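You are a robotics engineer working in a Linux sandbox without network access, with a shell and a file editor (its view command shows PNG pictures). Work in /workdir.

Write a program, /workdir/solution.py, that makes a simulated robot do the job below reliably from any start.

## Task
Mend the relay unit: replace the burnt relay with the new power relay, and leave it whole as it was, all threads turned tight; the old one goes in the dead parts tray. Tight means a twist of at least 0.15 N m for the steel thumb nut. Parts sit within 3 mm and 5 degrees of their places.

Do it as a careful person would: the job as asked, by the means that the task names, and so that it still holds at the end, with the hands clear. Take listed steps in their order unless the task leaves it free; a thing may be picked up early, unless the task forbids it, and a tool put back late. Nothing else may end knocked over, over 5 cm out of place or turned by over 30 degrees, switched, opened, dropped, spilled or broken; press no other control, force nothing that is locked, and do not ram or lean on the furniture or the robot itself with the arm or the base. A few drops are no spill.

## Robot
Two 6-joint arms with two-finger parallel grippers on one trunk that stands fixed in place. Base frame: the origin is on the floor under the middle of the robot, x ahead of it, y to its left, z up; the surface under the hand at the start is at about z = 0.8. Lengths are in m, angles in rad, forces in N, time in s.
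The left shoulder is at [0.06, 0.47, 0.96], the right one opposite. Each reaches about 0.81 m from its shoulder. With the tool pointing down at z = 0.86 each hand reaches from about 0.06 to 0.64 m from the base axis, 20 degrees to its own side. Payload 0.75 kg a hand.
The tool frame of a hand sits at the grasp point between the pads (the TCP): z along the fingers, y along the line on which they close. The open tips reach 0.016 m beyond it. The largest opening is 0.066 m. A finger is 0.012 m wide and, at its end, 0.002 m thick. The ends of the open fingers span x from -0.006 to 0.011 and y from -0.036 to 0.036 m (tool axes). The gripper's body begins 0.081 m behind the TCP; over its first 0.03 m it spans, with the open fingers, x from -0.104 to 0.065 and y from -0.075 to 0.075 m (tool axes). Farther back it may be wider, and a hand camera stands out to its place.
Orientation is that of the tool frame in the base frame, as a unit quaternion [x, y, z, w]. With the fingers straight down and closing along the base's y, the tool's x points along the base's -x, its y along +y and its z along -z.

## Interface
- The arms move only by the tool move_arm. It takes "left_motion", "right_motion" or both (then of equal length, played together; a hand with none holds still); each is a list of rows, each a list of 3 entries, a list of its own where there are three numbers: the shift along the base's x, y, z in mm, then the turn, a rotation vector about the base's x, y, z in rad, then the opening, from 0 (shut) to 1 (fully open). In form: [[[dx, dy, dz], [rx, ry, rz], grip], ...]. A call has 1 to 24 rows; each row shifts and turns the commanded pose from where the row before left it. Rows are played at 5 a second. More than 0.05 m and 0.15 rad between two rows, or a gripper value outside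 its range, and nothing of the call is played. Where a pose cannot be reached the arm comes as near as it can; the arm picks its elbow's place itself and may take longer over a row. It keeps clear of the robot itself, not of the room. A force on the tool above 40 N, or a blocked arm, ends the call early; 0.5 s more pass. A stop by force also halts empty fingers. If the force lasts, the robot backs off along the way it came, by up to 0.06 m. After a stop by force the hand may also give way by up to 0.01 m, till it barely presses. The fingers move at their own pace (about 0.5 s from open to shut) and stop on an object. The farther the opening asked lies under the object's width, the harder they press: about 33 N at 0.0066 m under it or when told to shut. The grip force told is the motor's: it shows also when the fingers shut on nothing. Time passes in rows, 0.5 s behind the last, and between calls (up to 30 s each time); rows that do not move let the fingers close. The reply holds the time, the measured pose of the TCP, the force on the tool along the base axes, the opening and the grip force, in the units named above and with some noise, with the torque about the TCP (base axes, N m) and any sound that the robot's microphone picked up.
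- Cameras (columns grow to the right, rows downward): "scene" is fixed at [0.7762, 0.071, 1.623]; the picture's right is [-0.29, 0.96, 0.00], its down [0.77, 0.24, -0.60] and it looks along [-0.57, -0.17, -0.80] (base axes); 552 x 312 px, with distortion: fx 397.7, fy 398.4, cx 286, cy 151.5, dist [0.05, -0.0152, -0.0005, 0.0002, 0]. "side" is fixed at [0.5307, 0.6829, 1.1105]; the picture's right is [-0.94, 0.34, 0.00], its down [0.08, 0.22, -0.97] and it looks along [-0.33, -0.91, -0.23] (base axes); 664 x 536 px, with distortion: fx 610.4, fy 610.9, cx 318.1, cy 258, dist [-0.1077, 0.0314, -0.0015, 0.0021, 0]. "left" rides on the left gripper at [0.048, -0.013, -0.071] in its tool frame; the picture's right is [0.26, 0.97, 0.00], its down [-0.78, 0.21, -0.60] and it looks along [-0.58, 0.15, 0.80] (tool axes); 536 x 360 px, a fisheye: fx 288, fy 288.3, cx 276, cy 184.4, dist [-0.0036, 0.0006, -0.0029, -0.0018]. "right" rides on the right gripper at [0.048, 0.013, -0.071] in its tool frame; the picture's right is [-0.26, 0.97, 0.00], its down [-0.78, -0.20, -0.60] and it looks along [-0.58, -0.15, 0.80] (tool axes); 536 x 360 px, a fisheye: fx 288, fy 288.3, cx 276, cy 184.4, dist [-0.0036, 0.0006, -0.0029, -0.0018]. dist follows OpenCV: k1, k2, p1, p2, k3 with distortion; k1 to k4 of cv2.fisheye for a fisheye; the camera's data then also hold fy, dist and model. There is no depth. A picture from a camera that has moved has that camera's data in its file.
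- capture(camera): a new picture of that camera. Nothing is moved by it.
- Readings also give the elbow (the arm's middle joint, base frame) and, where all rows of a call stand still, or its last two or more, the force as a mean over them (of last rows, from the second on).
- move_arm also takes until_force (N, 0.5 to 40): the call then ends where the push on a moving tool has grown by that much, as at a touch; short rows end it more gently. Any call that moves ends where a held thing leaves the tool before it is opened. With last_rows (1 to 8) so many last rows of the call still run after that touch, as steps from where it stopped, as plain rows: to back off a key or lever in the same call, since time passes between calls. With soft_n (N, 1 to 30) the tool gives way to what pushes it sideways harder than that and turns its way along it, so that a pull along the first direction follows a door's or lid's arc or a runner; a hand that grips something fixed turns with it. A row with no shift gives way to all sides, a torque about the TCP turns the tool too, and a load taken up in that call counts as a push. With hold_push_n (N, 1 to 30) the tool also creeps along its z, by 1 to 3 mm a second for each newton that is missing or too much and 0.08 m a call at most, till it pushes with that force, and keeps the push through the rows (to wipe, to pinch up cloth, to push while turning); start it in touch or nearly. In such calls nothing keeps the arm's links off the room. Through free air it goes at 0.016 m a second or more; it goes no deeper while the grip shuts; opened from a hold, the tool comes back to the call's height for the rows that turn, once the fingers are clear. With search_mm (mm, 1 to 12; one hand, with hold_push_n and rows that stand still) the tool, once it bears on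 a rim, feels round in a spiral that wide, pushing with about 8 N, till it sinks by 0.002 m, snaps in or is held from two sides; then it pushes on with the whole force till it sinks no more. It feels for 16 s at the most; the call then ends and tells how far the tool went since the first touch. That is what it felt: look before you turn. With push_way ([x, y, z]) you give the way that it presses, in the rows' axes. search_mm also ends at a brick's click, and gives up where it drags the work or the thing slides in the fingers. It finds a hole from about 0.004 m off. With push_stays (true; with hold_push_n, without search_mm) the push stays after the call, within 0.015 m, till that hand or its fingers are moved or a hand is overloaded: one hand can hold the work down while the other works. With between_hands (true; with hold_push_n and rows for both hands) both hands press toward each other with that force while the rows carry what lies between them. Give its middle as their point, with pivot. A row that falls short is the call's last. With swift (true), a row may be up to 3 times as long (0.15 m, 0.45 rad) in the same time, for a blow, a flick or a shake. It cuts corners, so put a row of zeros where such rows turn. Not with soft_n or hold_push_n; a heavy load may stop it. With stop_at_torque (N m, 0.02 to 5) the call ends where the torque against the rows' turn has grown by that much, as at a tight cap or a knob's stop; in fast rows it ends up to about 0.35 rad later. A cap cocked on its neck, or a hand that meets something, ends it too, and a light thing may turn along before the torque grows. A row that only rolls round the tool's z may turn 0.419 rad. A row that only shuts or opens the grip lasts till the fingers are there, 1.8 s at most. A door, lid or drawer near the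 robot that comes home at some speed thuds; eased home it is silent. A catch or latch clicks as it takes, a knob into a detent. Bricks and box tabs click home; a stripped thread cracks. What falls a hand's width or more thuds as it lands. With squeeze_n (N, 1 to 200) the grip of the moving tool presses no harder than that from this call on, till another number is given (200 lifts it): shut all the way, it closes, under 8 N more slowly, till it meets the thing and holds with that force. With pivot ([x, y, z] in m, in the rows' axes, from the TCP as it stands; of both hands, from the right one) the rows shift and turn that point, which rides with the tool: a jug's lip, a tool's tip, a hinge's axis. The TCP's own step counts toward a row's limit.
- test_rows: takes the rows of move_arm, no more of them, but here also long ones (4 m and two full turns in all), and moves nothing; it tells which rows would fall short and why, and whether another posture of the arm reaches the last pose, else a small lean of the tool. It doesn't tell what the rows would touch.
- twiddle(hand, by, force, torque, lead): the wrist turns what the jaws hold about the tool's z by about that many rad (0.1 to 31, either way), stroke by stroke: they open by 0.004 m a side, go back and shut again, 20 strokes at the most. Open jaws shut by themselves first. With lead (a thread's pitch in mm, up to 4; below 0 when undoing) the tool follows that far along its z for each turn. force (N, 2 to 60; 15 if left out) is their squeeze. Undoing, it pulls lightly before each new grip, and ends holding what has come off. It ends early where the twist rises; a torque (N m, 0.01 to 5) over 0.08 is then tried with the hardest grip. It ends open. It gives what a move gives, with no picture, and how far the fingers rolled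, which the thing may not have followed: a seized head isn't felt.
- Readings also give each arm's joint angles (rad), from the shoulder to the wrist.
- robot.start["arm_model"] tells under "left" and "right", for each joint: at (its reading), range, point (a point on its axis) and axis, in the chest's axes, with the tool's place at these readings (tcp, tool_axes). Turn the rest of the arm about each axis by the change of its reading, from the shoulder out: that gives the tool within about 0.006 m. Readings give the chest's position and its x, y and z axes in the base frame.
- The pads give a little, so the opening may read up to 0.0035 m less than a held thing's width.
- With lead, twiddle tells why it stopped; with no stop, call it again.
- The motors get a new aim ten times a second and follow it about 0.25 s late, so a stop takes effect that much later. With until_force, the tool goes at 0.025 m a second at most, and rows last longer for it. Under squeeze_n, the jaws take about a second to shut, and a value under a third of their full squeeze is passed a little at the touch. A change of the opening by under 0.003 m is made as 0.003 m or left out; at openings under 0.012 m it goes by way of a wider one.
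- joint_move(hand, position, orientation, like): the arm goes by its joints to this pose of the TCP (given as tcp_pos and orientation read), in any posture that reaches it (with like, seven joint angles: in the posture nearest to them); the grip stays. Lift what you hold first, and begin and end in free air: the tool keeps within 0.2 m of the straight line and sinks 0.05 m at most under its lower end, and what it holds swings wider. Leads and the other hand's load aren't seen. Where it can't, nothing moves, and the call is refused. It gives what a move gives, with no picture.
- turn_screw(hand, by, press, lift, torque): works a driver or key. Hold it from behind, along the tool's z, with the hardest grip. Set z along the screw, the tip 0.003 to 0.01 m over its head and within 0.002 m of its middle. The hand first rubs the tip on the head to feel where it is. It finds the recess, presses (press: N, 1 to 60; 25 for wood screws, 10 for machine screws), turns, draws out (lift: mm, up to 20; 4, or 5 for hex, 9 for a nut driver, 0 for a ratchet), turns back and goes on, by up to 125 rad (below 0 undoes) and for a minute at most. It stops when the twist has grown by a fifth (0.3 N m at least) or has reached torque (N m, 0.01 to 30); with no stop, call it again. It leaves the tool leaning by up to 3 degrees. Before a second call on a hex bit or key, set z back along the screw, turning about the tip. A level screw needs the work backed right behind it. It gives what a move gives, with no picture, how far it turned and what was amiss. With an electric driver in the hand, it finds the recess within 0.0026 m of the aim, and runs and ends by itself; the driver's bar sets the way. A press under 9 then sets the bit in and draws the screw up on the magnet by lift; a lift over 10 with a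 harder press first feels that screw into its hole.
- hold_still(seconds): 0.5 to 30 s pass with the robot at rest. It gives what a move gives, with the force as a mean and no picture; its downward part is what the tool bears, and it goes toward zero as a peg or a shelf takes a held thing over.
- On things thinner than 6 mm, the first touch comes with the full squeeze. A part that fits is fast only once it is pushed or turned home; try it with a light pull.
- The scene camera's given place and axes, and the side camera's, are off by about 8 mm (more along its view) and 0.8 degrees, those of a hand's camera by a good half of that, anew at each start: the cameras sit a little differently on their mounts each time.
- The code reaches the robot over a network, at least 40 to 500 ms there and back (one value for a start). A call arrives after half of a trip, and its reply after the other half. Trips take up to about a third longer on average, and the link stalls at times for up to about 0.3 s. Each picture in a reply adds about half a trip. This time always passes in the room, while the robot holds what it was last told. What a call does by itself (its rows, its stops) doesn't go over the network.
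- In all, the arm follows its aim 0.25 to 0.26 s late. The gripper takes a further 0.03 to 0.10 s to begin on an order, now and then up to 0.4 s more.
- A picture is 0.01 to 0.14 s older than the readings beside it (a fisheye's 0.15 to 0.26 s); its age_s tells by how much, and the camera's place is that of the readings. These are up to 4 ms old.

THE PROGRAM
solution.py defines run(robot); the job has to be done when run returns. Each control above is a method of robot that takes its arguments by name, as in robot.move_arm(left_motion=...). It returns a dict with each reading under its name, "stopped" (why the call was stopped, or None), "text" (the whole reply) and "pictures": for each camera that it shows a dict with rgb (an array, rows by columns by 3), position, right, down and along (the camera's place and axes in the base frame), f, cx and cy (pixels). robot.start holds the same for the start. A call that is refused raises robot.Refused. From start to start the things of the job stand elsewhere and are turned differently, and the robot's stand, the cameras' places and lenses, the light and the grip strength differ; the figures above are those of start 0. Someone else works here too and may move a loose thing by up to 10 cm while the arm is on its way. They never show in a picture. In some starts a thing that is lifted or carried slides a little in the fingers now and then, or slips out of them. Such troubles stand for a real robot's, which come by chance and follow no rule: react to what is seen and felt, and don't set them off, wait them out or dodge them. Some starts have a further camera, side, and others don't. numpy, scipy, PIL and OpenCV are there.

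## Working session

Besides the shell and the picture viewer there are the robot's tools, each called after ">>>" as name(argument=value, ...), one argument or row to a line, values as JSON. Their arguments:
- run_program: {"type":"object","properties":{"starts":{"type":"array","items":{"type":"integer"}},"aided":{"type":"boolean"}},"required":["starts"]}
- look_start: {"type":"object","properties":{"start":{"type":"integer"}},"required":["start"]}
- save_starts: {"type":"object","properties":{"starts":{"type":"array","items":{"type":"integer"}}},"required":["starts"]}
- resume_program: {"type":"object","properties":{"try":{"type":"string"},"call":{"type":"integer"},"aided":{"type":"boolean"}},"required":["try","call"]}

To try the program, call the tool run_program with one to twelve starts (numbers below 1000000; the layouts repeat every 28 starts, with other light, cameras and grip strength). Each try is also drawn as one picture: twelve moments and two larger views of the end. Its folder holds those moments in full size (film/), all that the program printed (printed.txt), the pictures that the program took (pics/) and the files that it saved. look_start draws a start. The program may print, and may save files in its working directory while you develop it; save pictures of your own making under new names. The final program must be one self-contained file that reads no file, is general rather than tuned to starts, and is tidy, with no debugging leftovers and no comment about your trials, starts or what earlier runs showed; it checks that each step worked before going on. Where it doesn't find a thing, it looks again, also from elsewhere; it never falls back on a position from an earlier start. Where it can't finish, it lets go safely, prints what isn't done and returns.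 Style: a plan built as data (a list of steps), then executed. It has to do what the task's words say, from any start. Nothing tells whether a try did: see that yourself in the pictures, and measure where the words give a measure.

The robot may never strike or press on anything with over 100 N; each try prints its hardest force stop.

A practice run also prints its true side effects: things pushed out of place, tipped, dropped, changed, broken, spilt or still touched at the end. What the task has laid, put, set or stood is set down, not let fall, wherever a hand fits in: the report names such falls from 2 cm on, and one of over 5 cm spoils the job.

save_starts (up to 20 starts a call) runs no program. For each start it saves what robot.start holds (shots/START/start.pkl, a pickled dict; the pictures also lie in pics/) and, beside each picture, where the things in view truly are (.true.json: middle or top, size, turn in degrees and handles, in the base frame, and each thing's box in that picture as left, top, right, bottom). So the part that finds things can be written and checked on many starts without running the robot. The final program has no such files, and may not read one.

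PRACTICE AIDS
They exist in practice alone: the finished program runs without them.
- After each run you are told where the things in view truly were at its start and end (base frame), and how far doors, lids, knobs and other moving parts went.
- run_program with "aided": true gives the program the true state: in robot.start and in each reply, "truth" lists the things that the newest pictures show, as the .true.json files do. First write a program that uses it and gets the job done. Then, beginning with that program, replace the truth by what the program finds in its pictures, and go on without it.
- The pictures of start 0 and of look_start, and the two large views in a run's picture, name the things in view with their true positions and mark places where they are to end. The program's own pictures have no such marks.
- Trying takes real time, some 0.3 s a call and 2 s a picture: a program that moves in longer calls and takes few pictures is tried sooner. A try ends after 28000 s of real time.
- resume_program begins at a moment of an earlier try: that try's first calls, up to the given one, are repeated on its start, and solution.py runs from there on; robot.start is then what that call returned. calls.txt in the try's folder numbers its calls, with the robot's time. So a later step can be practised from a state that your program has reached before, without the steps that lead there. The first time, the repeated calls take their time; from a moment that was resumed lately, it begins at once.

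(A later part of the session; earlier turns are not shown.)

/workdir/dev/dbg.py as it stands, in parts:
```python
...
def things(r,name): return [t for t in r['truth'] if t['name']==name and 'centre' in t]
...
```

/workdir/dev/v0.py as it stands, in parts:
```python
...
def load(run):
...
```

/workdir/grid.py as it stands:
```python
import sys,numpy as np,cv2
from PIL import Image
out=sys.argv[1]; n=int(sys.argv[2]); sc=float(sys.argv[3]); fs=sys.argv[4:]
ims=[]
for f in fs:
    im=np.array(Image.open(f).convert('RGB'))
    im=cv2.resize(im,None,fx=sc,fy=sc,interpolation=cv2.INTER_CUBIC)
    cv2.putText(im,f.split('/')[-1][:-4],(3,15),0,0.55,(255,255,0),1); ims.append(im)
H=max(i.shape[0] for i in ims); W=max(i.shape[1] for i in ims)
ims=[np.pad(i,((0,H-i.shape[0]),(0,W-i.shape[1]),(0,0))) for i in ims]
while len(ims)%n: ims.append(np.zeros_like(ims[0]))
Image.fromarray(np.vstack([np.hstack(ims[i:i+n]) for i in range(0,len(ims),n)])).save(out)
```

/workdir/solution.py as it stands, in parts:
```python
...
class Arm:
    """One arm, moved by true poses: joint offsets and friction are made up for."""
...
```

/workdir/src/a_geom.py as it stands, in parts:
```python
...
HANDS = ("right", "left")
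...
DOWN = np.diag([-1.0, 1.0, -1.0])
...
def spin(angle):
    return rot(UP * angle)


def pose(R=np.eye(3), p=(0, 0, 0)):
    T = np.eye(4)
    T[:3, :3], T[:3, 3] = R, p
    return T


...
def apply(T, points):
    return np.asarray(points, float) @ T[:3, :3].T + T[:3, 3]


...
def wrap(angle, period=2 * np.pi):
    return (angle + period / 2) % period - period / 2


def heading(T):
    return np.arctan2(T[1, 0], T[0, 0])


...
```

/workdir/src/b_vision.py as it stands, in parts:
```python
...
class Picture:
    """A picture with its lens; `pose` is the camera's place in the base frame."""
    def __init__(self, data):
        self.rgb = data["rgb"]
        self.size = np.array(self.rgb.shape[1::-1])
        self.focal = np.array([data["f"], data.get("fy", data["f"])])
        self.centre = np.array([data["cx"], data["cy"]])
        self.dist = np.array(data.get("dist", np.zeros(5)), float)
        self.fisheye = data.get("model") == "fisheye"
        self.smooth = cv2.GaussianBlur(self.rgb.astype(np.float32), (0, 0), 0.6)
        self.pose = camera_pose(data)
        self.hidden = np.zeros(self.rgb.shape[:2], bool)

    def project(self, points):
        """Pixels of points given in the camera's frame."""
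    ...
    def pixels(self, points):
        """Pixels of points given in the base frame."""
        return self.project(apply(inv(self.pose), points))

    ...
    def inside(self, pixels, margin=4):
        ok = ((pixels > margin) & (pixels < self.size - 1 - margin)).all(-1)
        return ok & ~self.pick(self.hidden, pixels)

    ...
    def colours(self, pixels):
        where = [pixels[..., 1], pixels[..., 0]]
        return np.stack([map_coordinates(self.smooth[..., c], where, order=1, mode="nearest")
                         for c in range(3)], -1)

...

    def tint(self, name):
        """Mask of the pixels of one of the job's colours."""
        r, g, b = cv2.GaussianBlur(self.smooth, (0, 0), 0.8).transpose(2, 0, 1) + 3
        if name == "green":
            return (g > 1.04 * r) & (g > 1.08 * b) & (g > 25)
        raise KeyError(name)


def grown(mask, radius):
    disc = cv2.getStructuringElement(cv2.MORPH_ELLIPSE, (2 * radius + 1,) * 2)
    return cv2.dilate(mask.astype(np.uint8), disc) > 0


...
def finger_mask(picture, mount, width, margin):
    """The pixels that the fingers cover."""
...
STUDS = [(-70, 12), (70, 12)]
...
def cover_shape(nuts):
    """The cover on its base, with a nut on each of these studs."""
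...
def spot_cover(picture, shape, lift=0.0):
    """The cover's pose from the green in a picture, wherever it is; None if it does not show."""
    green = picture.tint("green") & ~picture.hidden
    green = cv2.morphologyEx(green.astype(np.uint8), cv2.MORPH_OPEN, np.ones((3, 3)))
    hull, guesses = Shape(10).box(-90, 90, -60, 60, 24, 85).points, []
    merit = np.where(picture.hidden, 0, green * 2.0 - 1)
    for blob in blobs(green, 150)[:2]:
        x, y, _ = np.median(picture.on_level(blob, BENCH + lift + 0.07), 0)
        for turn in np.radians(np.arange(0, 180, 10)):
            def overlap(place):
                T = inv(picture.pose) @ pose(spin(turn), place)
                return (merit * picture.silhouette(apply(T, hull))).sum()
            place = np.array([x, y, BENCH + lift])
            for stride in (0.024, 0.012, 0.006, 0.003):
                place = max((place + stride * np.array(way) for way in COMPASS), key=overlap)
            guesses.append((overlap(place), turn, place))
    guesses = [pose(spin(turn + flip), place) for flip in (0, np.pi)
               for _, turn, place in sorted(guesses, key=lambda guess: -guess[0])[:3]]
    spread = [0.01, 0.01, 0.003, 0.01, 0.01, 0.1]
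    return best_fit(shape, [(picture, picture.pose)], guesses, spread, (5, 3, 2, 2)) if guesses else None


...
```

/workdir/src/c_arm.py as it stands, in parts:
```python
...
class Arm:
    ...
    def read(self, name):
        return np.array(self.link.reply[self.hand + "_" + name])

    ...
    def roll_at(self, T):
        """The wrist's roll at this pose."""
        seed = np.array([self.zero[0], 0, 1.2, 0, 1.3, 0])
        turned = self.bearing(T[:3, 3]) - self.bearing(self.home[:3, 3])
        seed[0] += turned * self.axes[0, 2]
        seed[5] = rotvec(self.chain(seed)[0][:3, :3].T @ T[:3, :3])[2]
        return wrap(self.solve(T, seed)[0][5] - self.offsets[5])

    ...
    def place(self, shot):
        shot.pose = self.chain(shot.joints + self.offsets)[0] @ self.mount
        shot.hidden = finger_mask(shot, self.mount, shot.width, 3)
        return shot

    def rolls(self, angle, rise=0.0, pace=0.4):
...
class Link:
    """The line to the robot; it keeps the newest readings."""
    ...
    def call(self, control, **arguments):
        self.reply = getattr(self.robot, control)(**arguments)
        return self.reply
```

```bash
cd /workdir; for f in dev/e9.py dev/e10.py dev/e12.py dev/e17.py; do echo "#### $f"; cat $f; done; ls shots/15 shots/15/pics; python3 -c "
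import json;d=json.load(open('shots/15/pics/000_scene.true.json'));print(json.dumps(d)[:2500])"
```

```text
#### dev/e9.py
def tr(robot,name,cam='right'):
    r=robot.capture(camera=cam)
    return [(t['centre'],t['yaw'],t['tilt']) for n in name for t in things(r,n)]
def run(robot):
    d=pickle.load(open('/workdir/runs/018_start15/s5.pkl','rb')); L=Link(robot); A=restore(L,d['A']); U=d['U']
    z0=A.tool[2,3]; Z=np.zeros(6)
    def pull(f):
        for i in range(4):
            if A.read('force')[2]<-f or A.tool[2,3]>z0+0.012: break
            A.play([np.r_[0,0,0.0016,0,0,0],Z])
    def rock(ax,a):
        w=U[:3,ax]*a; piv=np.array([0,0,-0.035]); return np.r_[piv-rot(w)@piv,w]
    for ax,a in ((0,0.05),(0,0.1),(1,0.06),(1,0.12),(2,0.08)):
        for k in range(2):
            pull(9)
            for sg in(1,-1):
                s=rock(ax,a*sg); A.play([s/2,s/2,Z]); show(A,'rock %d %g'%(ax,a*sg)); A.play([-s/2,-s/2,Z])
        show(A,'mid'); P(tr(robot,['burnt relay','relay unit']))
        if A.tool[2,3]>z0+0.012: return
    for i in range(25):
        A.play([np.r_[0,0,0.003,0,0,0],Z]); show(A,'pull')
        if i%3==2: P(tr(robot,['burnt relay','relay unit']))
        if A.read('force')[2]>-7: break
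    P(tr(robot,['burnt relay','relay unit']))
#### dev/e10.py
def tr(robot,name,cam='right'):
    r=robot.capture(camera=cam)
    return [(n[:5],t['centre'],t['yaw'],t['tilt']) for n in name for t in things(r,n)]
def snap(A,tag):
    A.link.call('hold_still',seconds=0.5); s=A.shoot(); keep(tag,d=s.__dict__); return s
def held(A,s,G,tag,label=True):
    sh=relay_shape(label); f=Fit(sh,[(s,A.mount)],G,[0.003,0.001,0.003,0.01,0.06,0.01],(12,8,5,3,2,2)); P(tag,'held',gap(G,f.pose)*1000,f.score,f.count)
    save(tag+'h',draw(s,sh,inv(A.mount)@f.pose)); return f.pose
def see_open(A,s,U,c,tag,H=None):
    if H is not None: s.hidden|=grown(s.silhouette(apply(inv(A.mount)@H,relay_shape().points)),4)
    sh=open_shape(c); f=Fit(sh,[(s,s.pose)],U,[0.005]*2+[0.002,0.008,0.008,0.05],(12,8,5,3,2,2)); P(tag,'open',gap(U,f.pose)*1000,f.score,f.count)
    save(tag,draw(s,sh,inv(s.pose)@f.pose)); return f.pose
def run(robot):
    d=pickle.load(open('/workdir/runs/018_start15/s5.pkl','rb')); L=Link(robot); A=restore(L,d['A']); U=d['U']
    A.slide(UP*0.05,step=0.01); R=spin(heading(U)+np.pi)@DOWN
    H=inv(pose(R,apply(U,[0,-0.0285,0.075])))@U@shift(0,-0.028,0.032)
    A.go(pose(R,[0.255,-0.28,0.95])); H=held(A,snap(A,'b0'),H,'b0',False)
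    G=pose(U[:3,:3],[0.255,-0.28,0.806])@inv(H); A.go(G,0.002); show(A,'over'); P(tr(robot,['burnt relay']))
    for i in range(8):
        z0=A.tool[2,3]; A.slide(-UP*0.002); show(A,'d')
        if z0-A.tool[2,3]<0.0008 and A.read('force')[2]>3: break
    A.set_grip(0.04); A.slide(UP*0.09); P(tr(robot,['burnt relay']))
    N=pose(spin(np.radians(-83)),[0.360,-0.317,0.811]); Rn=spin(heading(N)+np.pi)@DOWN; A.grip=0.7
    A.go(pose(Rn,N[:3,3]+UP*0.12)); A.go(pose(Rn,N[:3,3]+UP*0.075),0.002); s=snap(A,'n0'); sh=relay_shape()
    f=Fit(sh,[(s,s.pose)],N,[0.003]*2+[0.001,0.01,0.01,0.05],(12,8,5,3,2,2)); P('new',gap(N,f.pose)*1000,f.score); N=f.pose; save('n0',draw(s,sh,inv(s.pose)@N))
    A.go(pose(Rn,N[:3,3]+UP*0.047),0.0007); A.set_grip(0); show(A,'grip'); H=inv(A.tool)@N
    for i in range(4): A.slide(UP*0.004); show(A,'lift')
    A.slide(UP*0.08,step=0.01); H=held(A,snap(A,'n1'),H,'n1')
    S=lambda dz:U@shift(0,-0.028,0.041+dz); c=['good','empty','good']
    A.go(S(0.065)@inv(H)); s=snap(A,'i0'); H=held(A,s,H,'i0'); U=see_open(A,s,U,c,'i0',H)
    A.go(S(0.03)@inv(H),0.001); s=snap(A,'i1'); H=held(A,s,H,'i1'); U=see_open(A,s,U,c,'i1',H)
    A.go(S(0.005)@inv(H),0.0007)
    for k in range(4):
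        s=snap(A,'j%d'%k); H=held(A,s,H,'j%d'%k); U=see_open(A,s,U,c,'j%d'%k,H); e=gap(A.tool@H,S(0.003)); P('err',e*1000,tr(robot,['power relay','relay unit']))
        if norm(e[:2])<0.0005: break
        A.settle(A.tool[:3,3]+e[:3],0.0004)
    keep('s7',A=armstate(A),B=d['B'],U=U,H=H)
    for i in range(16):
        A.slide(-UP*0.002); show(A,'push'); P(gap(S(-0.009),A.tool@H)*1000)
        if A.read('force')[2]>30: break
    P(tr(robot,['power relay','relay unit'])); A.set_grip(0.04); A.slide(UP*0.06); snap(A,'k'); P(tr(robot,['power relay','relay unit']))
    keep('s8',A=armstate(A),B=d['B'],U=U,H=H)
#### dev/e12.py
def run(robot):
    d=pickle.load(open('/workdir/runs/020_start15/s8.pkl','rb')); L=Link(robot); A=restore(L,d['A']); U=d['U']; g=['good']*3
    C=pose(spin(np.radians(-101)),[0.357,-0.565,0.776]); R=spin(heading(C)+np.pi)@DOWN; sh=cover_shape([]); A.grip=0.5
    A.go(pose(R,apply(U,[0,0,0.15])),0.002); U=see(A,snap(A,'u'),open_shape(g),U,[0.003]*3+[0.005,0.005,0.02],'u'); P('U',U[:3,3],U[:3,2])
    A.go(pose(R,apply(C,[0,0,0.2]))); A.go(pose(R,apply(C,[0,0,0.14])),0.002)
    C=see(A,snap(A,'c0'),sh,C,[0.005,0.005,0.002,0.008,0.008,0.05],'c0'); R=spin(heading(C)+np.pi)@DOWN
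    A.go(pose(R,apply(C,[0,0,0.1035])),0.0007); A.set_grip(0); show(A,'grip'); H=inv(A.tool)@C; sp=[0.002,0.001,0.002,0.02,0.06,0.02]
    A.slide(UP*0.02,step=0.006); H=inhand(A,snap(A,'c1'),sh,H,sp,'c1')
    A.slide(UP*0.095,step=0.008); show(A,'up')
    A.go(U@shift(0,0,0.09)@inv(H),0.002,step=0.015); H=inhand(A,snap(A,'d0'),sh,H,sp,'d0')
    A.go(U@shift(0,0,0.082)@inv(H),0.0006); show(A,'over'); P(gap(U,A.tool@H)*1000,tr(robot,['unit cover','relay unit'],'side'))
    for z in(0.06,0.04,0.022):
        e=gap(A.tool@H,U@shift(z=z)); A.slide(e[:3],step=0.004); show(A,'d'); H=inhand(A,snap(A,'d1'),sh,H,sp,'d1'); P(gap(U,A.tool@H)*1000)
    A.go(U@shift(z=0.02)@inv(H),0.0005); P(gap(U,A.tool@H)*1000,tr(robot,['unit cover','relay unit'],'side'))
    keep('s9',A=armstate(A),B=d['B'],U=U,H=H)
    for i in range(12):
        z0=A.tool[2,3]; e=gap(A.tool@H,U); A.slide(np.r_[e[:2]*0.7,-0.003],step=0.004); show(A,'d'); P(gap(U,A.tool@H)*1000)
        if A.read('force')[2]>6: break
    P(tr(robot,['unit cover','relay unit'],'side'))
    if gap(U,A.tool@H)[2]>0.004: return
    A.set_grip(0.035); A.slide(UP*0.04); U=see(A,snap(A,'e'),sh,U,[0.003]*3+[0.02]*3,'e'); P(tr(robot,['unit cover','relay unit']))
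    keep('s10',A=armstate(A),B=d['B'],U=U,H=H)
    N=pose(p=[0.267,-0.413,0.8]); ns=nut_shape(); A.grip=0.6
    A.go(pose(DOWN,N[:3,3]+UP*0.17)); A.go(pose(DOWN,N[:3,3]+UP*0.05),0.002); N=see(A,snap(A,'n0'),ns,N,[0.004,0.004,0.001,0.004,0.004,0.001],'n0')
    A.go(pose(DOWN,N[:3,3]+UP*0.0195),0.0006); A.set_grip(0); show(A,'nut'); H=inv(A.tool)@N; A.slide(UP*0.03,step=0.01); sp=[0.003,0.001,0.002,0.01,0.03,0.001]
    H=inhand(A,snap(A,'n1'),ns,H,sp,'n1'); P('H',H[:3,3]*1000,H[:3,2])
    A.slide(UP*0.1); S=pose(p=apply(U,[0.07,0.012,0.098]))
    A.go(shift(z=0.025)@S@inv(H)); s=snap(A,'n2'); hide(A,s,ns,H); U=see(A,s,sh,U,[0.003]*3+[0.005,0.005,0.02],'n2'); S=pose(p=apply(U,[0.07,0.012,0.098]))
    A.find_axis(-2.7); T=A.tool; N=T@H; A.go(pose(rot(np.cross(N[:3,2],UP))@N[:3,:3],S[:3,3]+UP*0.004)@inv(H),0.0005)
    s=snap(A,'n3'); H=inhand(A,s,ns,H,sp,'n3h'); hide(A,s,ns,H); U=see(A,s,sh,U,[0.003]*3+[0.005,0.005,0.02],'n3'); S=pose(p=apply(U,[0.07,0.012,0.098]))
    A.settle(A.tool[:3,3]+S[:3,3]+UP*0.002-(A.tool@H)[:3,3],0.0004); P(((A.tool@H)[:3,3]-S[:3,3])*1000,(A.tool@H)[:3,2])
    keep('s11',A=armstate(A),B=d['B'],U=U,H=H)
    for i in range(12):
        z0=A.tool[2,3]; A.slide(-UP*0.0015); show(A,'d'); P(((A.tool@H)[:3,3]-S[:3,3])*1000)
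        if A.read('force')[2]>7: break
    P(tr(robot,['steel thumb nut'])); z=A.tool[2,3]
    for i in range(14):
        A.grip=0.; A.play([np.zeros(6)]*3); A.play(A.rolls(5.5,-0.00086),stop_at_torque=0.2,squeeze_n=15); show(A,'t'); stop=L.reply['stopped']; P(tr(robot,['steel thumb nut','relay unit']))
        if stop or A.width<0.01: break
        A.grip=0.5; A.play([np.zeros(6)]*3+A.rolls(-5.5)); z-=0.00086; A.settle(np.r_[S[:2,3],z],0.001)
    keep('s12',A=armstate(A),B=d['B'],U=U,H=H)
#### dev/e17.py
def run(robot):
    d=pickle.load(open('/workdir/runs/013_start15/s1.pkl','rb')); L=Link(robot); A=restore(L,d['A']); U=d['U']; Z=np.zeros(6); A.axis=A.read_pose()[:3,2]
    n=apply(U,[0.07,0.012,0.095]); out=unit((n-A.shoulder)*[1,1,0]); lean=rot(np.cross(out,UP)*np.radians(9))
    def st(): return [x[1:] for x in tr(robot,['steel thumb nut','relay unit']) if x[1][1]<-0.1]
    def aim(h): A.settle(n+UP*h-A.tool[:3,2]*0.0105,0.001)
    A.grip=0.55; A.slide(UP*0.03); A.go(pose(lean@DOWN,n+UP*0.04)); A.find_axis(2.7)
    T=A.tool; A.go(pose(rot(np.cross(T[:3,2],lean@-UP))@T[:3,:3],n+UP*0.035),0.002); P(A.tool[:3,2]); h=0
    for i in range(9):
        aim(h); A.grip=0.; A.play([Z]*3+A.rolls(-5.5,0.00086)); h=min(h+0.00086,0.0065)
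        P(i,(apply(A.tool,[0,0,0.0105])-n)*1000,A.read('force'),A.width,extra(L.reply),st())
        A.grip=0.55; A.play([Z]*3+A.rolls(5.5))
    keep('t1',A=armstate(A),U=U)
    A.play(A.rolls(-5.5)); h=0.006
    for i in range(10):
        aim(h); A.grip=0.; A.play([Z]*3); A.play(A.rolls(5.5,-0.00086),stop_at_torque=0.13); h=max(h-0.00086,0); stop=L.reply['stopped']
        P(i,(apply(A.tool,[0,0,0.0105])-n)*1000,A.read('force'),A.width,A.read('joint angles')[6],[x[:20] for x in extra(L.reply)],st())
        if A.width<0.015: break
        A.grip=0.55; A.play([Z]*3+A.rolls(-2.7-A.joints()[5]))
shots/15:
pics
start.pkl

shots/15/pics:
000_left.json
000_left.png
000_left.true.json
000_right.json
000_right.png
000_right.true.json
000_scene.json
000_scene.png
000_scene.true.json
000_side.json
000_side.png
000_side.true.json
{"time_s": 0.0, "things": [{"name": "relay unit", "centre": [0.322, -0.112, 0.849], "size": [0.18, 0.12, 0.098], "yaw": -100.0, "tilt": 0, "foot_top_z": [0.8, 0.898], "box": [279, 157, 380, 247]}, {"name": "unit cover", "centre": [0.322, -0.112, 0.864], "size": [0.18, 0.12, 0.081], "yaw": -100.0, "tilt": 0, "foot_top_z": [0.824, 0.905], "box": [279, 143, 385, 242]}, {"name": "power relay", "centre": [0.36, -0.317, 0.833], "size": [0.028, 0.024, 0.045], "yaw": -83.0, "tilt": 0, "foot_top_z": [0.811, 0.856], "box": [420, 210, 440, 233]}, {"name": "steel thumb nut", "centre": [0.346, -0.046, 0.892], "size": [0.024, 0.024, 0.015], "yaw": -100.0, "tilt": 0, "foot_top_z": [0.885, 0.9], "box": [302, 153, 313, 165]}, {"name": "steel thumb nut", "centre": [0.321, -0.183, 0.892], "size": [0.024, 0.024, 0.015], "yaw": -100.0, "tilt": 0, "foot_top_z": [0.885, 0.9], "box": [358, 188, 371, 200]}, {"name": "dead parts tray", "top": [0.37, 0.101, 0.804], "size": [0.12,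 0.09], "yaw": -103.0}, {"name": "dead parts tray", "centre": [0.37, 0.101, 0.812], "size": [0.13, 0.1, 0.024], "yaw": -103.0, "tilt": 0, "foot_top_z": [0.8, 0.824], "box": [222, 122, 291, 180]}, {"name": "relay holder", "centre": [0.358, -0.318, 0.814], "size": [0.08, 0.08, 0.028], "yaw": -83.0, "tilt": 0, "foot_top_z": [0.8, 0.828], "box": [402, 204, 452, 254]}, {"name": "jumper board", "centre": [0.567, -0.033, 0.811], "size": [0.039, 0.027, 0.019], "yaw": -73.0, "tilt": 0, "foot_top_z": [0.802, 0.821], "box": [334, 110, 350, 122]}, {"name": "edge connector adapter", "centre": [0.55, -0.099, 0.804], "size": [0.048, 0.025, 0.006], "yaw": -95.0, "tilt": 0, "foot_top_z": [0.802, 0.807], "box": [352, 125, 373, 139]}, {"name": "chip tester power switch", "centre": [0.567, 0.294, 0.845], "handles": [[0.567, 0.294, 0.846]], "moves": "slides", "axis": [0.0, -1.0, 0.0], "now": 0.0, "shut_open": [0.0, 0.012]}, {"name": "tin signal modulator", "centre": [0.578, -0.243, 0.813], "size": [0.054, 0.051, 0.022], "yaw": -98.0, "tilt": 0, "foot_top_z": [0.802, 0.824], "box": [410, 129, 440, 155]}, {"name": "20-pin memory chip marked 006", "centre": [0.554, -0.15, 0.805], "size": [0.025, 0.008, 0.007], "yaw": -102.0, "tilt": 0, "foot_top_z": [0.802, 0.808], "box": [378, 134, 388, 142]}, {"name": "printer port bracket", "centre": [0.627, -0.022, 0.813], "size": [0.12, 0.024, 0.021], "yaw": -82.0, "tilt": 2, "foot_top_z": [0.801, 0.824], "box": [324, 92, 370, 109]}, {"name": "clear relay", "centre": [0.598, -0.108, 0.812], "s
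```

```bash
cd /workdir; python3 grid.py v/a.png 3 1.0 shots/{17,18,20,21,22,25,1,2,6}/pics/000_scene.png
```

```text
(no output)
```

View /workdir/v/a.png

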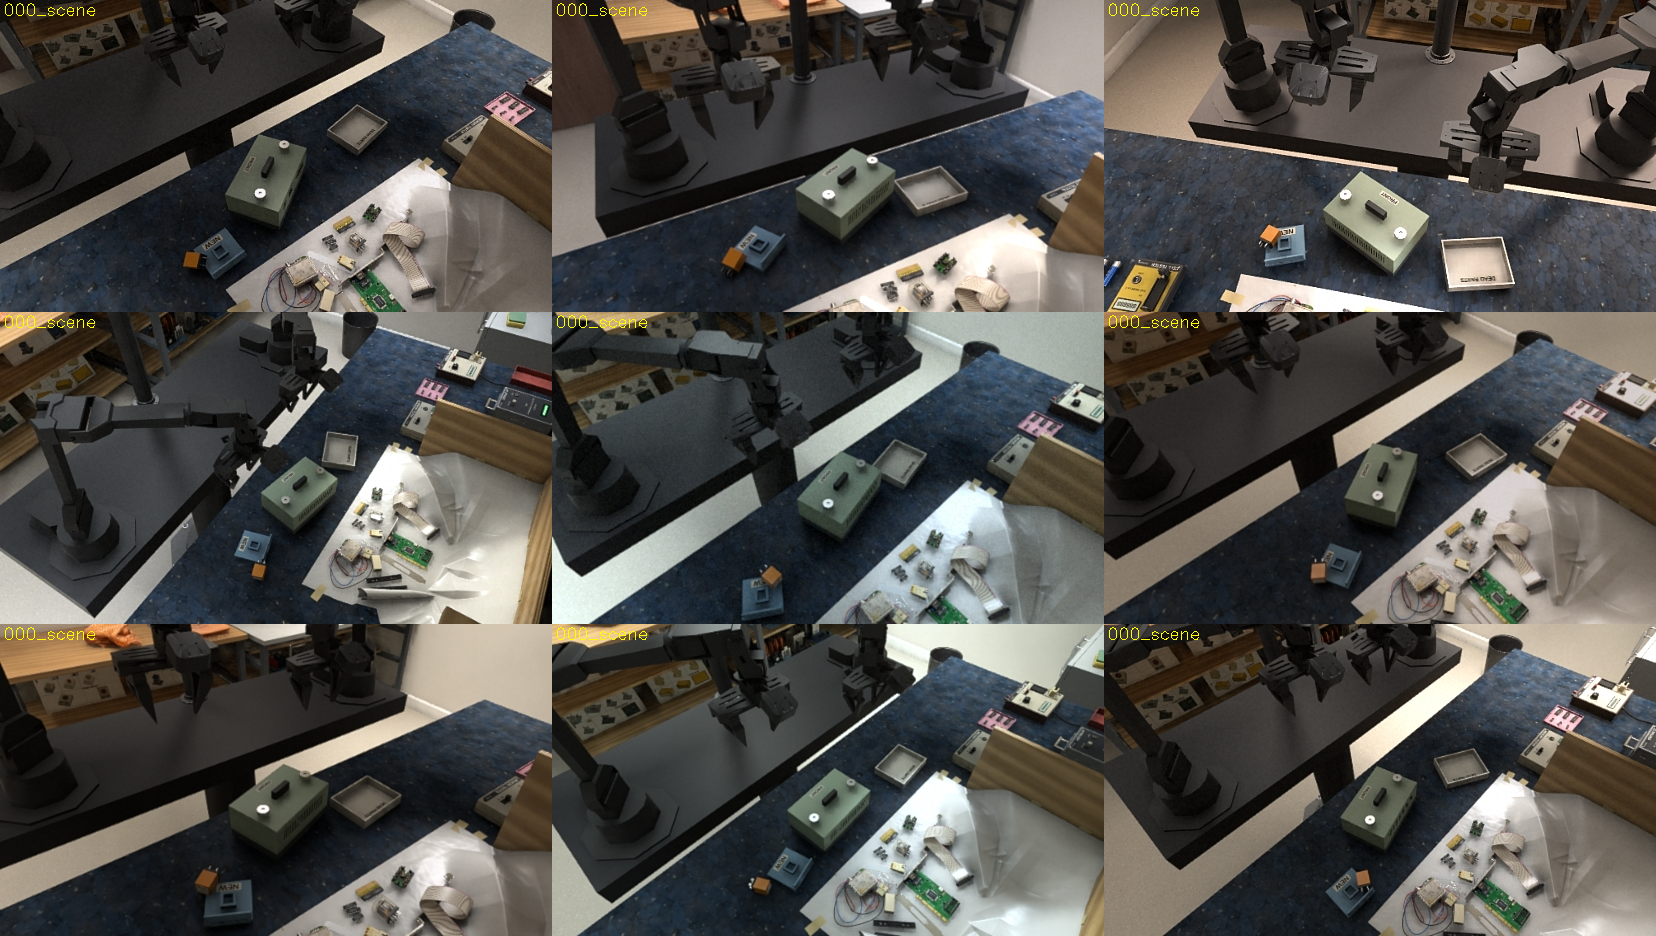

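```bash
cd /workdir; cat > dev/an19.py <<'E'
exec(open('/workdir/dev/lib.py').read())
sys.path.insert(0,'/workdir/dev'); import truth,time
def col(s,pts):
    px=s.pixels(np.array(pts)); ok=s.inside(px); c=s.colours(px[ok]); return np.median(c,0) if ok.any() else np.ones(3)*np.nan
def ch(c,w): c=c/w*w[1]; return '%5.2f %5.2f %3.0f'%(np.log(c[0]/c[1]),np.log(c[2]/c[1]),c[1])
rows=[]
for st in list(range(40))+[1040,1041,2042,3043,54044,65045,76046,987047]:
    d=pickle.load(open(f'/workdir/shots/{st}/start.pkl','rb')); s=Picture(d['pictures']['scene']); T=truth.things(st)
    u=T['relay unit'][0]; U=pose(spin(np.radians(u['yaw'])),u['centre'][:2]+[.8])
    w=col(s,[(x,y,.83) for x in np.linspace(0.02,.18,9) for y in np.linspace(-.35,.35,30)])
    g=col(s,apply(U,[(x,y,.085) for x in np.linspace(-.05,.05,9) for y in (-.03,.03,.04)]))
    b=col(s,apply(U,[(x,y,0) for x in np.linspace(-.4,.4,39) for y in (-.04,0,.03) if abs(x)>.13]))
    r=col(s,[np.array(T['power relay'][0]['centre'])+[x,y,.01] for x in(-.004,0,.004) for y in(-.004,0,.004)])
    t=col(s,[np.array(T['dead parts tray'][0]['centre'])+[x,y,-.008] for x in(-.03,0,.03) for y in(-.03,0,.03)])
    print(st,'W',ch(w,np.ones(3)),'|G',ch(g,w),'|B',ch(b,w),'|R',ch(r,w),'|T',ch(t,w))
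E
python3 dev/an19.py
```

```text
0 W -0.03 -0.01  60 |G -0.07 -0.14 120 |B  0.08 -0.04  54 |R  0.45 -1.08  92 |T  0.05 -0.08 145
1 W  0.05 -0.05  37 |G -0.11 -0.21  54 |B -0.20  0.20  27 |R  0.49 -0.76  28 |T  0.02 -0.08  72
2 W -0.06 -0.01  62 |G -0.10 -0.14 134 |B -0.23  0.19  37 |R  0.40 -0.54  92 |T  0.02 -0.07 150
3 W -0.00  0.01  47 |G -0.09 -0.17  93 |B -0.18  0.19  31 |R  0.21 -0.05  71 |T  0.02 -0.08 127
4 W  0.05 -0.11  43 |G -0.11 -0.09 105 |B -0.18  0.21  39 |R  0.35 -0.47  74 |T  0.00  0.02 147
5 W -0.02  0.07  38 |G -0.11 -0.19 116 |B -0.21  0.19  31 |R  0.52 -1.34  80 |T  0.04 -0.12 134
6 W  0.04 -0.05  54 |G -0.10 -0.14  99 |B -0.20  0.19  30 |R  0.12 -0.08  61 |T  0.01 -0.03 109
7 W  0.04 -0.04  86 |G -0.10 -0.11 188 |B -0.13  0.13  86 |R -0.00 -0.10  30 |T -0.00 -0.01 204
8 W -0.00  0.04  96 |G -0.10 -0.14 165 |B -0.14  0.14  65 |R  0.34 -0.52 167 |T  0.00 -0.06 208Traceback (most recent call last):
  File "/workdir/dev/an19.py", line 14, in <module>
    t=col(s,[np.array(T['dead parts tray'][0]['centre'])+[x,y,-.008] for x in(-.03,0,.03) for y in(-.03,0,.03)])
                      ~^^^^^^^^^^^^^^^^^^^
KeyError: 'dead parts tray'
```

```bash
cd /workdir; sed -i "s/T\['dead parts tray'\]\[0\]\['centre'\]/T.get('dead parts tray',T['relay unit'])[0]['centre']/" dev/an19.py; python3 dev/an19.py | tail -40
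```

```text
8 W -0.00  0.04  96 |G -0.10 -0.14 165 |B -0.14  0.14  65 |R  0.34 -0.52 167 |T  0.00 -0.06 208
9 W  0.03 -0.07  95 |G -0.10 -0.09 171 |B -0.16  0.18  57 |R  0.25 -0.23 111 |T -0.11 -0.09 163
10 W -0.04  0.02  43 |G -0.07 -0.17  98 |B -0.20  0.16  34 |R  0.34 -0.38  88 |T  0.05 -0.09 111
11 W  0.00 -0.07  53 |G -0.09 -0.16  98 |B -0.18  0.20  33 |R  0.53 -1.26  73 |T  0.04 -0.07 121
12 W -0.02  0.03  60 |G -0.10 -0.18 117 |B -0.18  0.17  41 |R  0.12 -0.10 137 |T  0.04 -0.08 135
13 W -0.00 -0.04  81 |G -0.08 -0.10 157 |B -0.13  0.13  48 |R  0.06 -0.08 122 |T  0.03 -0.05 175
14 W  0.01 -0.04  57 |G -0.09 -0.09 170 |B -0.14  0.16  54 |R  0.29 -0.35  71 |T  0.02 -0.04 167
15 W  0.00  0.08  83 |G -0.10 -0.19 172 |B -0.19  0.20  56 |R  0.44 -1.08 117 |T  0.03 -0.09 211
16 W -0.04  0.02  73 |G -0.08 -0.13 156 |B -0.15  0.13  48 |R  0.48 -0.69  68 |T  0.03 -0.06 178
17 W  0.05 -0.03  41 |G -0.09 -0.14  94 |B -0.17  0.16  32 |R  0.47 -1.02  24 |T  0.02 -0.07 112
18 W  0.01  0.03  58 |G -0.07 -0.15 138 |B -0.18  0.18  39 |R  0.49 -1.25  82 |T  0.03 -0.08 148
19 W -0.00 -0.03  76 |G -0.08 -0.16 151 |B -0.21  0.18  73 |R  0.49 -1.39 107 |T  0.03 -0.07 175
20 W  0.10 -0.06  92 |G -0.10 -0.10 173 |B -0.14  0.17  59 |R  0.26 -0.49 160 |T  0.00 -0.02 201
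21 W -0.04  0.04  50 |G -0.09 -0.20 121 |B -0.18  0.14  40 |R -0.04  0.13  20 |T  0.06 -0.12 122
22 W -0.11  0.04  50 |G -0.08 -0.15 109 |B -0.24  0.21  38 |R  0.45 -0.50  94 |T  0.06 -0.10 117
23 W -0.04  0.06  44 |G -0.09 -0.21  95 |B -0.13  0.13  28 |R  0.05 -0.09  23 |T  0.05 -0.11 119
24 W  0.01 -0.01  57 |G -0.10 -0.18 133 |B -0.04  0.13  41 |R -0.06  0.04 117 |T  0.01 -0.05 180
25 W  0.05 -0.05  47 |G -0.10 -0.14 109 |B -0.15  0.19  33 |R  0.31 -0.34 103 |T  0.01 -0.04 138
26 W  0.02 -0.04  39 |G -0.09 -0.19  83 |B -0.16  0.18  29 |R  0.40 -0.64  29 |T  0.02 -0.08 134
27 W  0.02 -0.03  75 |G -0.09 -0.13 151 |B -0.10  0.16  49 |R  0.05 -0.04 109 |T  0.01 -0.05 172
28 W  0.01  0.04  67 |G -0.09 -0.14 159 |B  0.05 -0.12  79 |R  0.51 -1.24  93 |T  0.04 -0.08 149
29 W  0.01 -0.02  93 |G -0.09 -0.14 133 |B -0.11  0.17  54 |R  0.44 -1.04 125 |T  0.01 -0.05 158
30 W  0.01  0.01  45 |G -0.08 -0.14 140 |B -0.19  0.13  37 |R  0.51 -1.30  83 |T  0.04 -0.10 131
31 W -0.00 -0.04  41 |G -0.10 -0.20 112 |B -0.13  0.17  30 |R  0.07 -0.14 128 |T  0.04 -0.10 137
32 W  0.01 -0.01  57 |G -0.08 -0.13 108 |B -0.25  0.21  31 |R  0.03 -0.28  47 |T  0.03 -0.06 111
33 W -0.04  0.08  57 |G -0.11 -0.20 132 |B -0.24  0.20  37 |R -0.14  0.17  31 |T  0.05 -0.11 143
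34 W  0.03 -0.02  62 |G -0.11 -0.15 122 |B -0.20  0.19  36 |R  0.47 -0.78  89 |T  0.03 -0.09 123
35 W -0.05  0.02 125 |G -0.08 -0.13 216 |B -0.14  0.06  90 |R  0.36 -0.87 178 |T  0.03 -0.07 229
36 W  0.02 -0.00  40 |G -0.10 -0.18 104 |B -0.24  0.18  30 |R  0.46 -1.03  78 |T  0.01 -0.06 125
37 W -0.02  0.01  67 |G -0.08 -0.12 129 |B -0.21  0.16  49 |R -0.10  0.11  67 |T -0.07 -0.15  81
38 W  0.03 -0.03  46 |G -0.08 -0.20  94 |B -0.16  0.15  32 |R -0.22  0.11  15 |T  0.04 -0.10 122
39 W -0.00 -0.03  57 |G -0.10 -0.19 114 |B -0.22  0.20  39 |R  0.45 -0.65  57 |T  0.03 -0.08 147
1040 W -0.04  0.07  47 |G -0.09 -0.17  93 |B -0.24  0.19  27 |R  0.42 -0.60  79 |T  0.03 -0.09 111
1041 W -0.03  0.08  42 |G -0.11 -0.18 104 |B -0.18  0.18  31 |R  0.42 -0.56  55 |T  0.04 -0.09 113
2042 W  0.02 -0.04  61 |G -0.13 -0.18 136 |B -0.15  0.09  42 |R  0.44 -1.15 103 |T -0.01 -0.02 183
3043 W  0.00  0.02  42 |G -0.09 -0.17  95 |B  0.01 -0.08  64 |R  0.65 -2.26  29 |T  0.03 -0.08 113
54044 W  0.03  0.02  93 |G -0.07 -0.11 172 |B -0.15  0.14  56 |R  0.16 -0.20 210 |T  0.03 -0.08 196
65045 W  0.02  0.05  45 |G -0.12 -0.14 114 |B -0.20  0.17  32 |R  0.16 -0.16 128 |T  0.02 -0.09 104
76046 W  0.07  0.01  45 |G -0.11 -0.18 118 |B -0.16  0.14  41 |R  0.37 -0.95  41 |T  0.02 -0.07 135
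987047 W -0.02  0.07  47 |G -0.10 -0.19 105 |B -0.16  0.15  53 |R  0.53 -0.34  17 |T  0.05 -0.11 110
```

```bash
cd /workdir; cat > dev/an20.py <<'E'
exec(open('/workdir/dev/lib.py').read())
sys.path.insert(0,'/workdir/dev'); import truth,time
def col(s,pts):
    px=s.pixels(np.array(pts)); ok=s.inside(px); c=s.colours(px[ok]); return np.median(c,0) if ok.sum()>5 else np.ones(3)*np.nan
def ch(c,w): c=np.log((c+3)/(w+3)); return '%5.2f %5.2f'%(c[0]-c[2],c[1]-(c[0]+c[2])/2)
for st in list(range(0,40,2)):
    d=pickle.load(open(f'/workdir/shots/{st}/start.pkl','rb')); T=truth.things(st)
    class L: reply=d
    for h in HANDS:
        A=Arm(L,h); s=Picture(d['pictures'][h]); m=finger_mask(s,A.mount,0.066,1); m=~grown(~m,12); s.hidden=grown(m,25)
        u=T['relay unit'][0]; U=pose(spin(np.radians(u['yaw'])),u['centre'][:2]+[.8])
        w=np.median(s.smooth[m],0)
        g=col(s,apply(U,[(x,y,.085) for x in np.linspace(-.05,.05,9) for y in (-.03,.03,.04)]))
        b=col(s,apply(U,[(x,y,0) for x in np.linspace(-.4,.4,39) for y in (-.04,0,.03) if abs(x)>.13]))
        print(st,'W',w.round(),'G',ch(g,w),'B',ch(b,w),end=' || ')
    print()
E
python3 dev/an20.py; python3 grid.py v/a.png 3 0.8 shots/{0,2,4,6,8,10}/pics/000_right.png
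```

```text
0 W [29. 28. 25.] G -0.06  0.12 B -0.01  0.01 || 0 W [40. 39. 37.] G   nan   nan B -0.46 -0.04 || 
2 W [33. 32. 29.] G -0.04  0.12 B -0.41  0.01 || 2 W [44. 42. 38.] G -0.03  0.12 B -0.42 -0.04 || 
4 W [30. 27. 24.] G -0.07  0.12 B -0.52 -0.01 || 4 W [29. 27. 24.] G   nan   nan B -0.56 -0.04 || 
6 W [32. 31. 26.] G -0.02  0.13 B -0.48 -0.02 || 6 W [35. 32. 28.] G   nan   nan B -0.49 -0.00 || 
8 W [29. 26. 23.] G -0.07  0.13 B -0.59 -0.00 || 8 W [34. 31. 29.] G -0.06  0.13 B -0.51  0.00 || 
10 W [34. 33. 30.] G  0.00  0.13 B -0.43 -0.01 || 10 W [30. 28. 25.] G   nan   nan B -0.43 -0.03 || 
12 W [33. 32. 31.] G -0.04  0.12 B -0.53 -0.01 || 12 W [31. 28. 27.] G -0.01  0.07 B -0.04  0.02 || 
14 W [49. 47. 43.] G -0.04  0.11 B -0.39 -0.04 || 14 W [49. 48. 44.] G -0.07  0.12 B -0.45  0.01 || 
16 W [30. 28. 25.] G -0.09  0.14 B -0.39  0.01 || 16 W [29. 28. 26.] G -0.05  0.14 B -0.55 -0.03 || 
18 W [29. 27. 26.] G -0.07  0.13 B -0.48 -0.02 || 18 W [35. 34. 33.] G -0.06  0.12 B -0.33 -0.02 || 
20 W [37. 33. 29.] G -0.05  0.12 B -0.46 -0.01 || 20 W [34. 29. 25.] G -0.05  0.07 B -0.07  0.03 || 
22 W [23. 23. 21.] G   nan   nan B -0.54 -0.02 || 22 W [30. 27. 24.] G   nan   nan B -0.40 -0.02 || 
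24 W [37. 33. 30.] G -0.07  0.13 B -0.50 -0.02 || 24 W [42. 38. 34.] G -0.03  0.13 B -0.50 -0.02 || 
26 W [23. 21. 19.] G -0.09  0.12 B -0.61  0.00 || 26 W [41. 39. 34.] G -0.05  0.11 B -0.50 -0.02 || 
28 W [36. 34. 33.] G -0.05  0.10 B -0.38 -0.01 || 28 W [33. 33. 33.] G   nan   nan B -0.48 -0.00 || 
30 W [37. 34. 31.] G -0.04  0.12 B -0.55 -0.01 || 30 W [33. 32. 31.] G -0.05  0.12 B -0.50 -0.01 || 
32 W [18. 20. 20.] G -0.01  0.11 B -0.62  0.00 || 32 W [18. 17. 16.] G   nan   nan B -0.56  0.01 || 
34 W [34. 33. 31.] G   nan   nan B -0.54 -0.01 || 34 W [24. 22. 20.] G  0.05 -0.02 B -0.54 -0.04 || 
36 W [26. 26. 24.] G -0.03  0.12 B -0.49  0.00 || 36 W [40. 38. 34.] G -0.07  0.11 B -0.44 -0.01 || 
38 W [27. 26. 23.] G -0.04  0.12 B -0.55 -0.01 || 38 W [21. 18. 16.] G   nan   nan B -0.52 -0.01 || 
```

View /workdir/v/a.png

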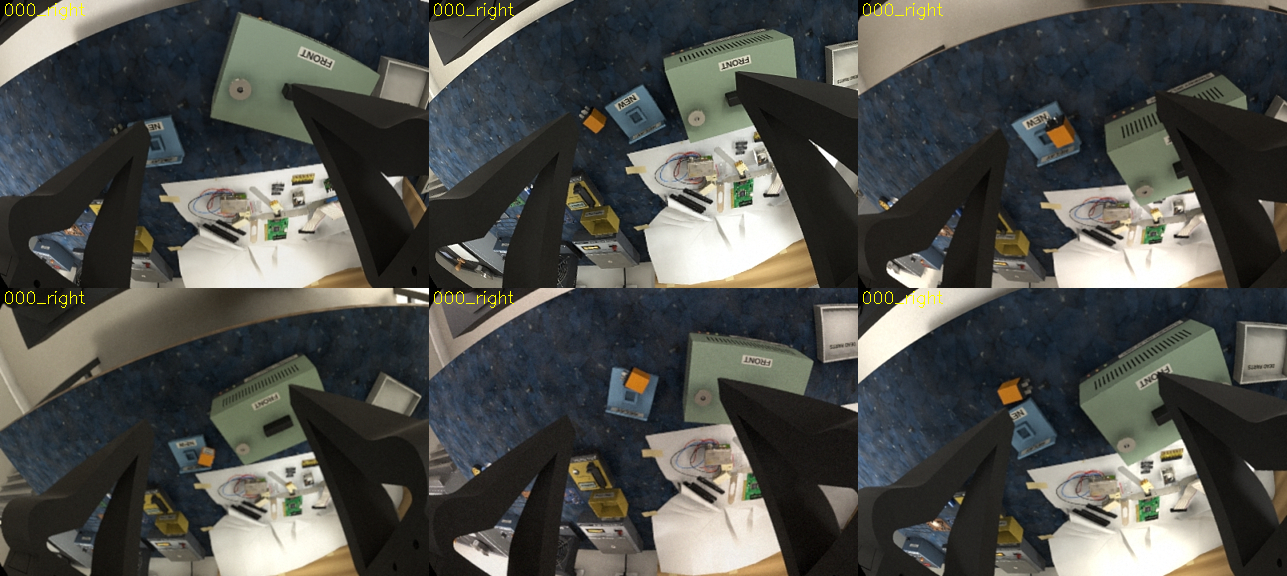

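```bash
cd /workdir; python3 - <<'E'
import re
p='src/b_vision.py'; s=open(p).read()
a=s.index('    def tint(self, name):'); b=s.index('def grown(')
s=s[:a]+'''    def balance(self, grey):
        """Takes the colour cast out, given the colours of something grey."""
        self.grey = np.log(np.median(grey, 0) + 3)

    def hues(self, blur):
        """Per pixel: red against blue, green against both, and brightness; all as logarithms."""
        r, g, b = (np.log(cv2.GaussianBlur(self.smooth, (0, 0), blur) + 3) - self.grey).transpose(2, 0, 1)
        return r - b, g - (r + b) / 2, g

    def green(self):
        warm, green, _ = self.hues(1.0)
        return (green > 0.06) & (np.abs(warm) < 0.25) & ~self.hidden

    def orange(self):
        warm, green, _ = self.hues(0.4)
        return (warm > 0.7) & (green < 0.3 * warm) & ~self.hidden


'''+s[b:]
s=s.replace("        self.hidden = np.zeros(self.rgb.shape[:2], bool)\n","        self.hidden = np.zeros(self.rgb.shape[:2], bool)\n        self.grey = np.zeros(3)\n")
s=s.replace('''    green = picture.tint("green") & ~picture.hidden
    green = cv2.morphologyEx(green.astype(np.uint8), cv2.MORPH_OPEN, np.ones((3, 3)))''','''    green = cv2.morphologyEx(picture.green().astype(np.uint8), cv2.MORPH_OPEN, np.ones((3, 3)))''')
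s=s.replace('picture.tint("green")','picture.green()')
open(p,'w').write(s)
p='src/c_arm.py'; s=open(p).read()
s=s.replace('''        shot.hidden = finger_mask(shot, self.mount, shot.width, 3)
''','''        shot.hidden = finger_mask(shot, self.mount, shot.width, 3)
        shot.balance(shot.smooth[~grown(~shot.hidden, 12)])
''')
s=s.replace('''        return self.reply
''','''        return self.reply

    def overview(self, camera):
        """A picture of a fixed camera, balanced on the robot's grey plinth."""
        picture = Picture(self.robot.capture(camera=camera)["pictures"][camera])
        plinth = picture.pixels(np.mgrid[0.02:0.18:9j, -0.35:0.35:30j, 0.83:0.83:1j].reshape(3, -1).T)
        picture.balance(picture.colours(plinth[picture.inside(plinth)]))
        return picture
''')
open(p,'w').write(s)
E
cat > dev/an18.py <<'E'
exec(open('/workdir/dev/lib.py').read())
sys.path.insert(0,'/workdir/dev'); import truth,time
sh=cover_shape(STUDS)
for st in list(range(40))+[1040,1041,2042,3043,54044,65045,76046,987047]:
    d=pickle.load(open(f'/workdir/shots/{st}/start.pkl','rb')); u=truth.things(st)['relay unit'][0]; t=time.time()
    class R:
        start=d
        def capture(camera): return d
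    L=Link(R); s=L.overview('scene')
    f=spot_cover(s,sh); print(st,'%.2f %d'%(f.score,f.count),((f.pose[:2,3]-u['centre'][:2])*1000).round(),'%.0f'%np.degrees(wrap(heading(f.pose)-np.radians(u['yaw']))),end=' | ')
A=Arm(L,'right'); print(A.axes,A.zero,[A.roll_at(pose(spin(a)@DOWN,[0.36,-0.47,0.9])) for a in(0,1,2,3,-3,-1)])
E
python3 dev/an18.py
```

```text
0 0.97 536 [ 6. -2.] -1 | 1 0.91 496 [-14.  -1.] 1 | 2 0.95 519 [-10.   4.] 0 | 3 0.93 511 [14.  5.] -1 | 4 0.94 512 [-11. -19.] 1 | 5 0.92 502 [-10.   3.] 0 | 6 0.97 530 [ 5. 14.] -1 | 7 0.96 524 [-6.  4.] 0 | 8 0.97 534 [-1. -8.] -0 | 9 0.88 488 [-8. -6.] -0 | 10 0.95 521 [-2. 21.] 0 | 11 0.91 501 [ 5. -5.] 1 | 12 0.94 514 [  4. -12.] 1 | 13 0.93 515 [18. -4.] 0 | 14 0.95 522 [-15. -11.] 1 | 15 0.95 522 [ 3. -3.] -0 | 16 0.94 519 [-9.  0.] -1 | 17 0.94 512 [-7. -1.] 0 | 18 0.96 523 [-8. -1.] -0 | 19 0.93 512 [14.  1.] -0 | 20 0.94 521 [ 19. -11.] -1 | 21 0.97 530 [ -9. -21.] 0 | 22 0.92 504 [-2.  8.] -0 | 23 0.89 485 [9. 5.] 0 | 24 0.90 426 [ 9. 17.] 1 | 25 0.93 506 [-11.   0.] -1 | 26 0.82 451 [-15.  -2.] 0 | 27 0.96 528 [ 9. 11.] -0 | 28 0.96 528 [ 8. -2.] 0 | 29 0.93 508 [-5.  7.] 0 | 30 0.91 495 [-16.  -6.] 1 | 31 0.75 412 [-4.  2.] 0 | 32 0.97 528 [4. 2.] -0 | 33 0.94 520 [-14. -26.] -0 | 34 0.94 516 [1. 3.] -0 | 35 0.94 519 [ 7. -2.] -1 | 36 0.95 518 [ 4. 13.] -0 | 37 0.94 519 [-14. -17.] 0 | 38 0.93 504 [22. -5.] 0 | 39 0.87 477 [ 5. 11.] 0 | 1040 0.90 490 [5. 4.] -1 | 1041 0.80 438 [  4. -12.] 1 | 2042 0.92 510 [ 6. -4.] 0 | 3043 0.96 523 [ -4. -17.] -1 | 54044 0.95 523 [ 4. -3.] -0 | 65045 0.95 522 [-6. -4.] 0 | 76046 0.97 530 [  7. -15.] -0 | 987047 0.96 521 [-4. -3.] -0 | [[ 0.    0.    1.  ]
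 [-0.77  0.64  0.  ]
 [-0.77  0.64  0.  ]
 [ 0.64  0.77  0.02]
 [-0.77  0.64  0.  ]
 [-0.01 -0.01 -1.  ]] [0.87 0.1  1.45 0.   1.61 0.87] [np.float64(-0.00037650624669760546), np.float64(-0.9997860354140284), np.float64(-1.999831580473019), np.float64(-3.00047246714904), np.float64(2.999313084577814), np.float64(0.9989392880552019)]
```

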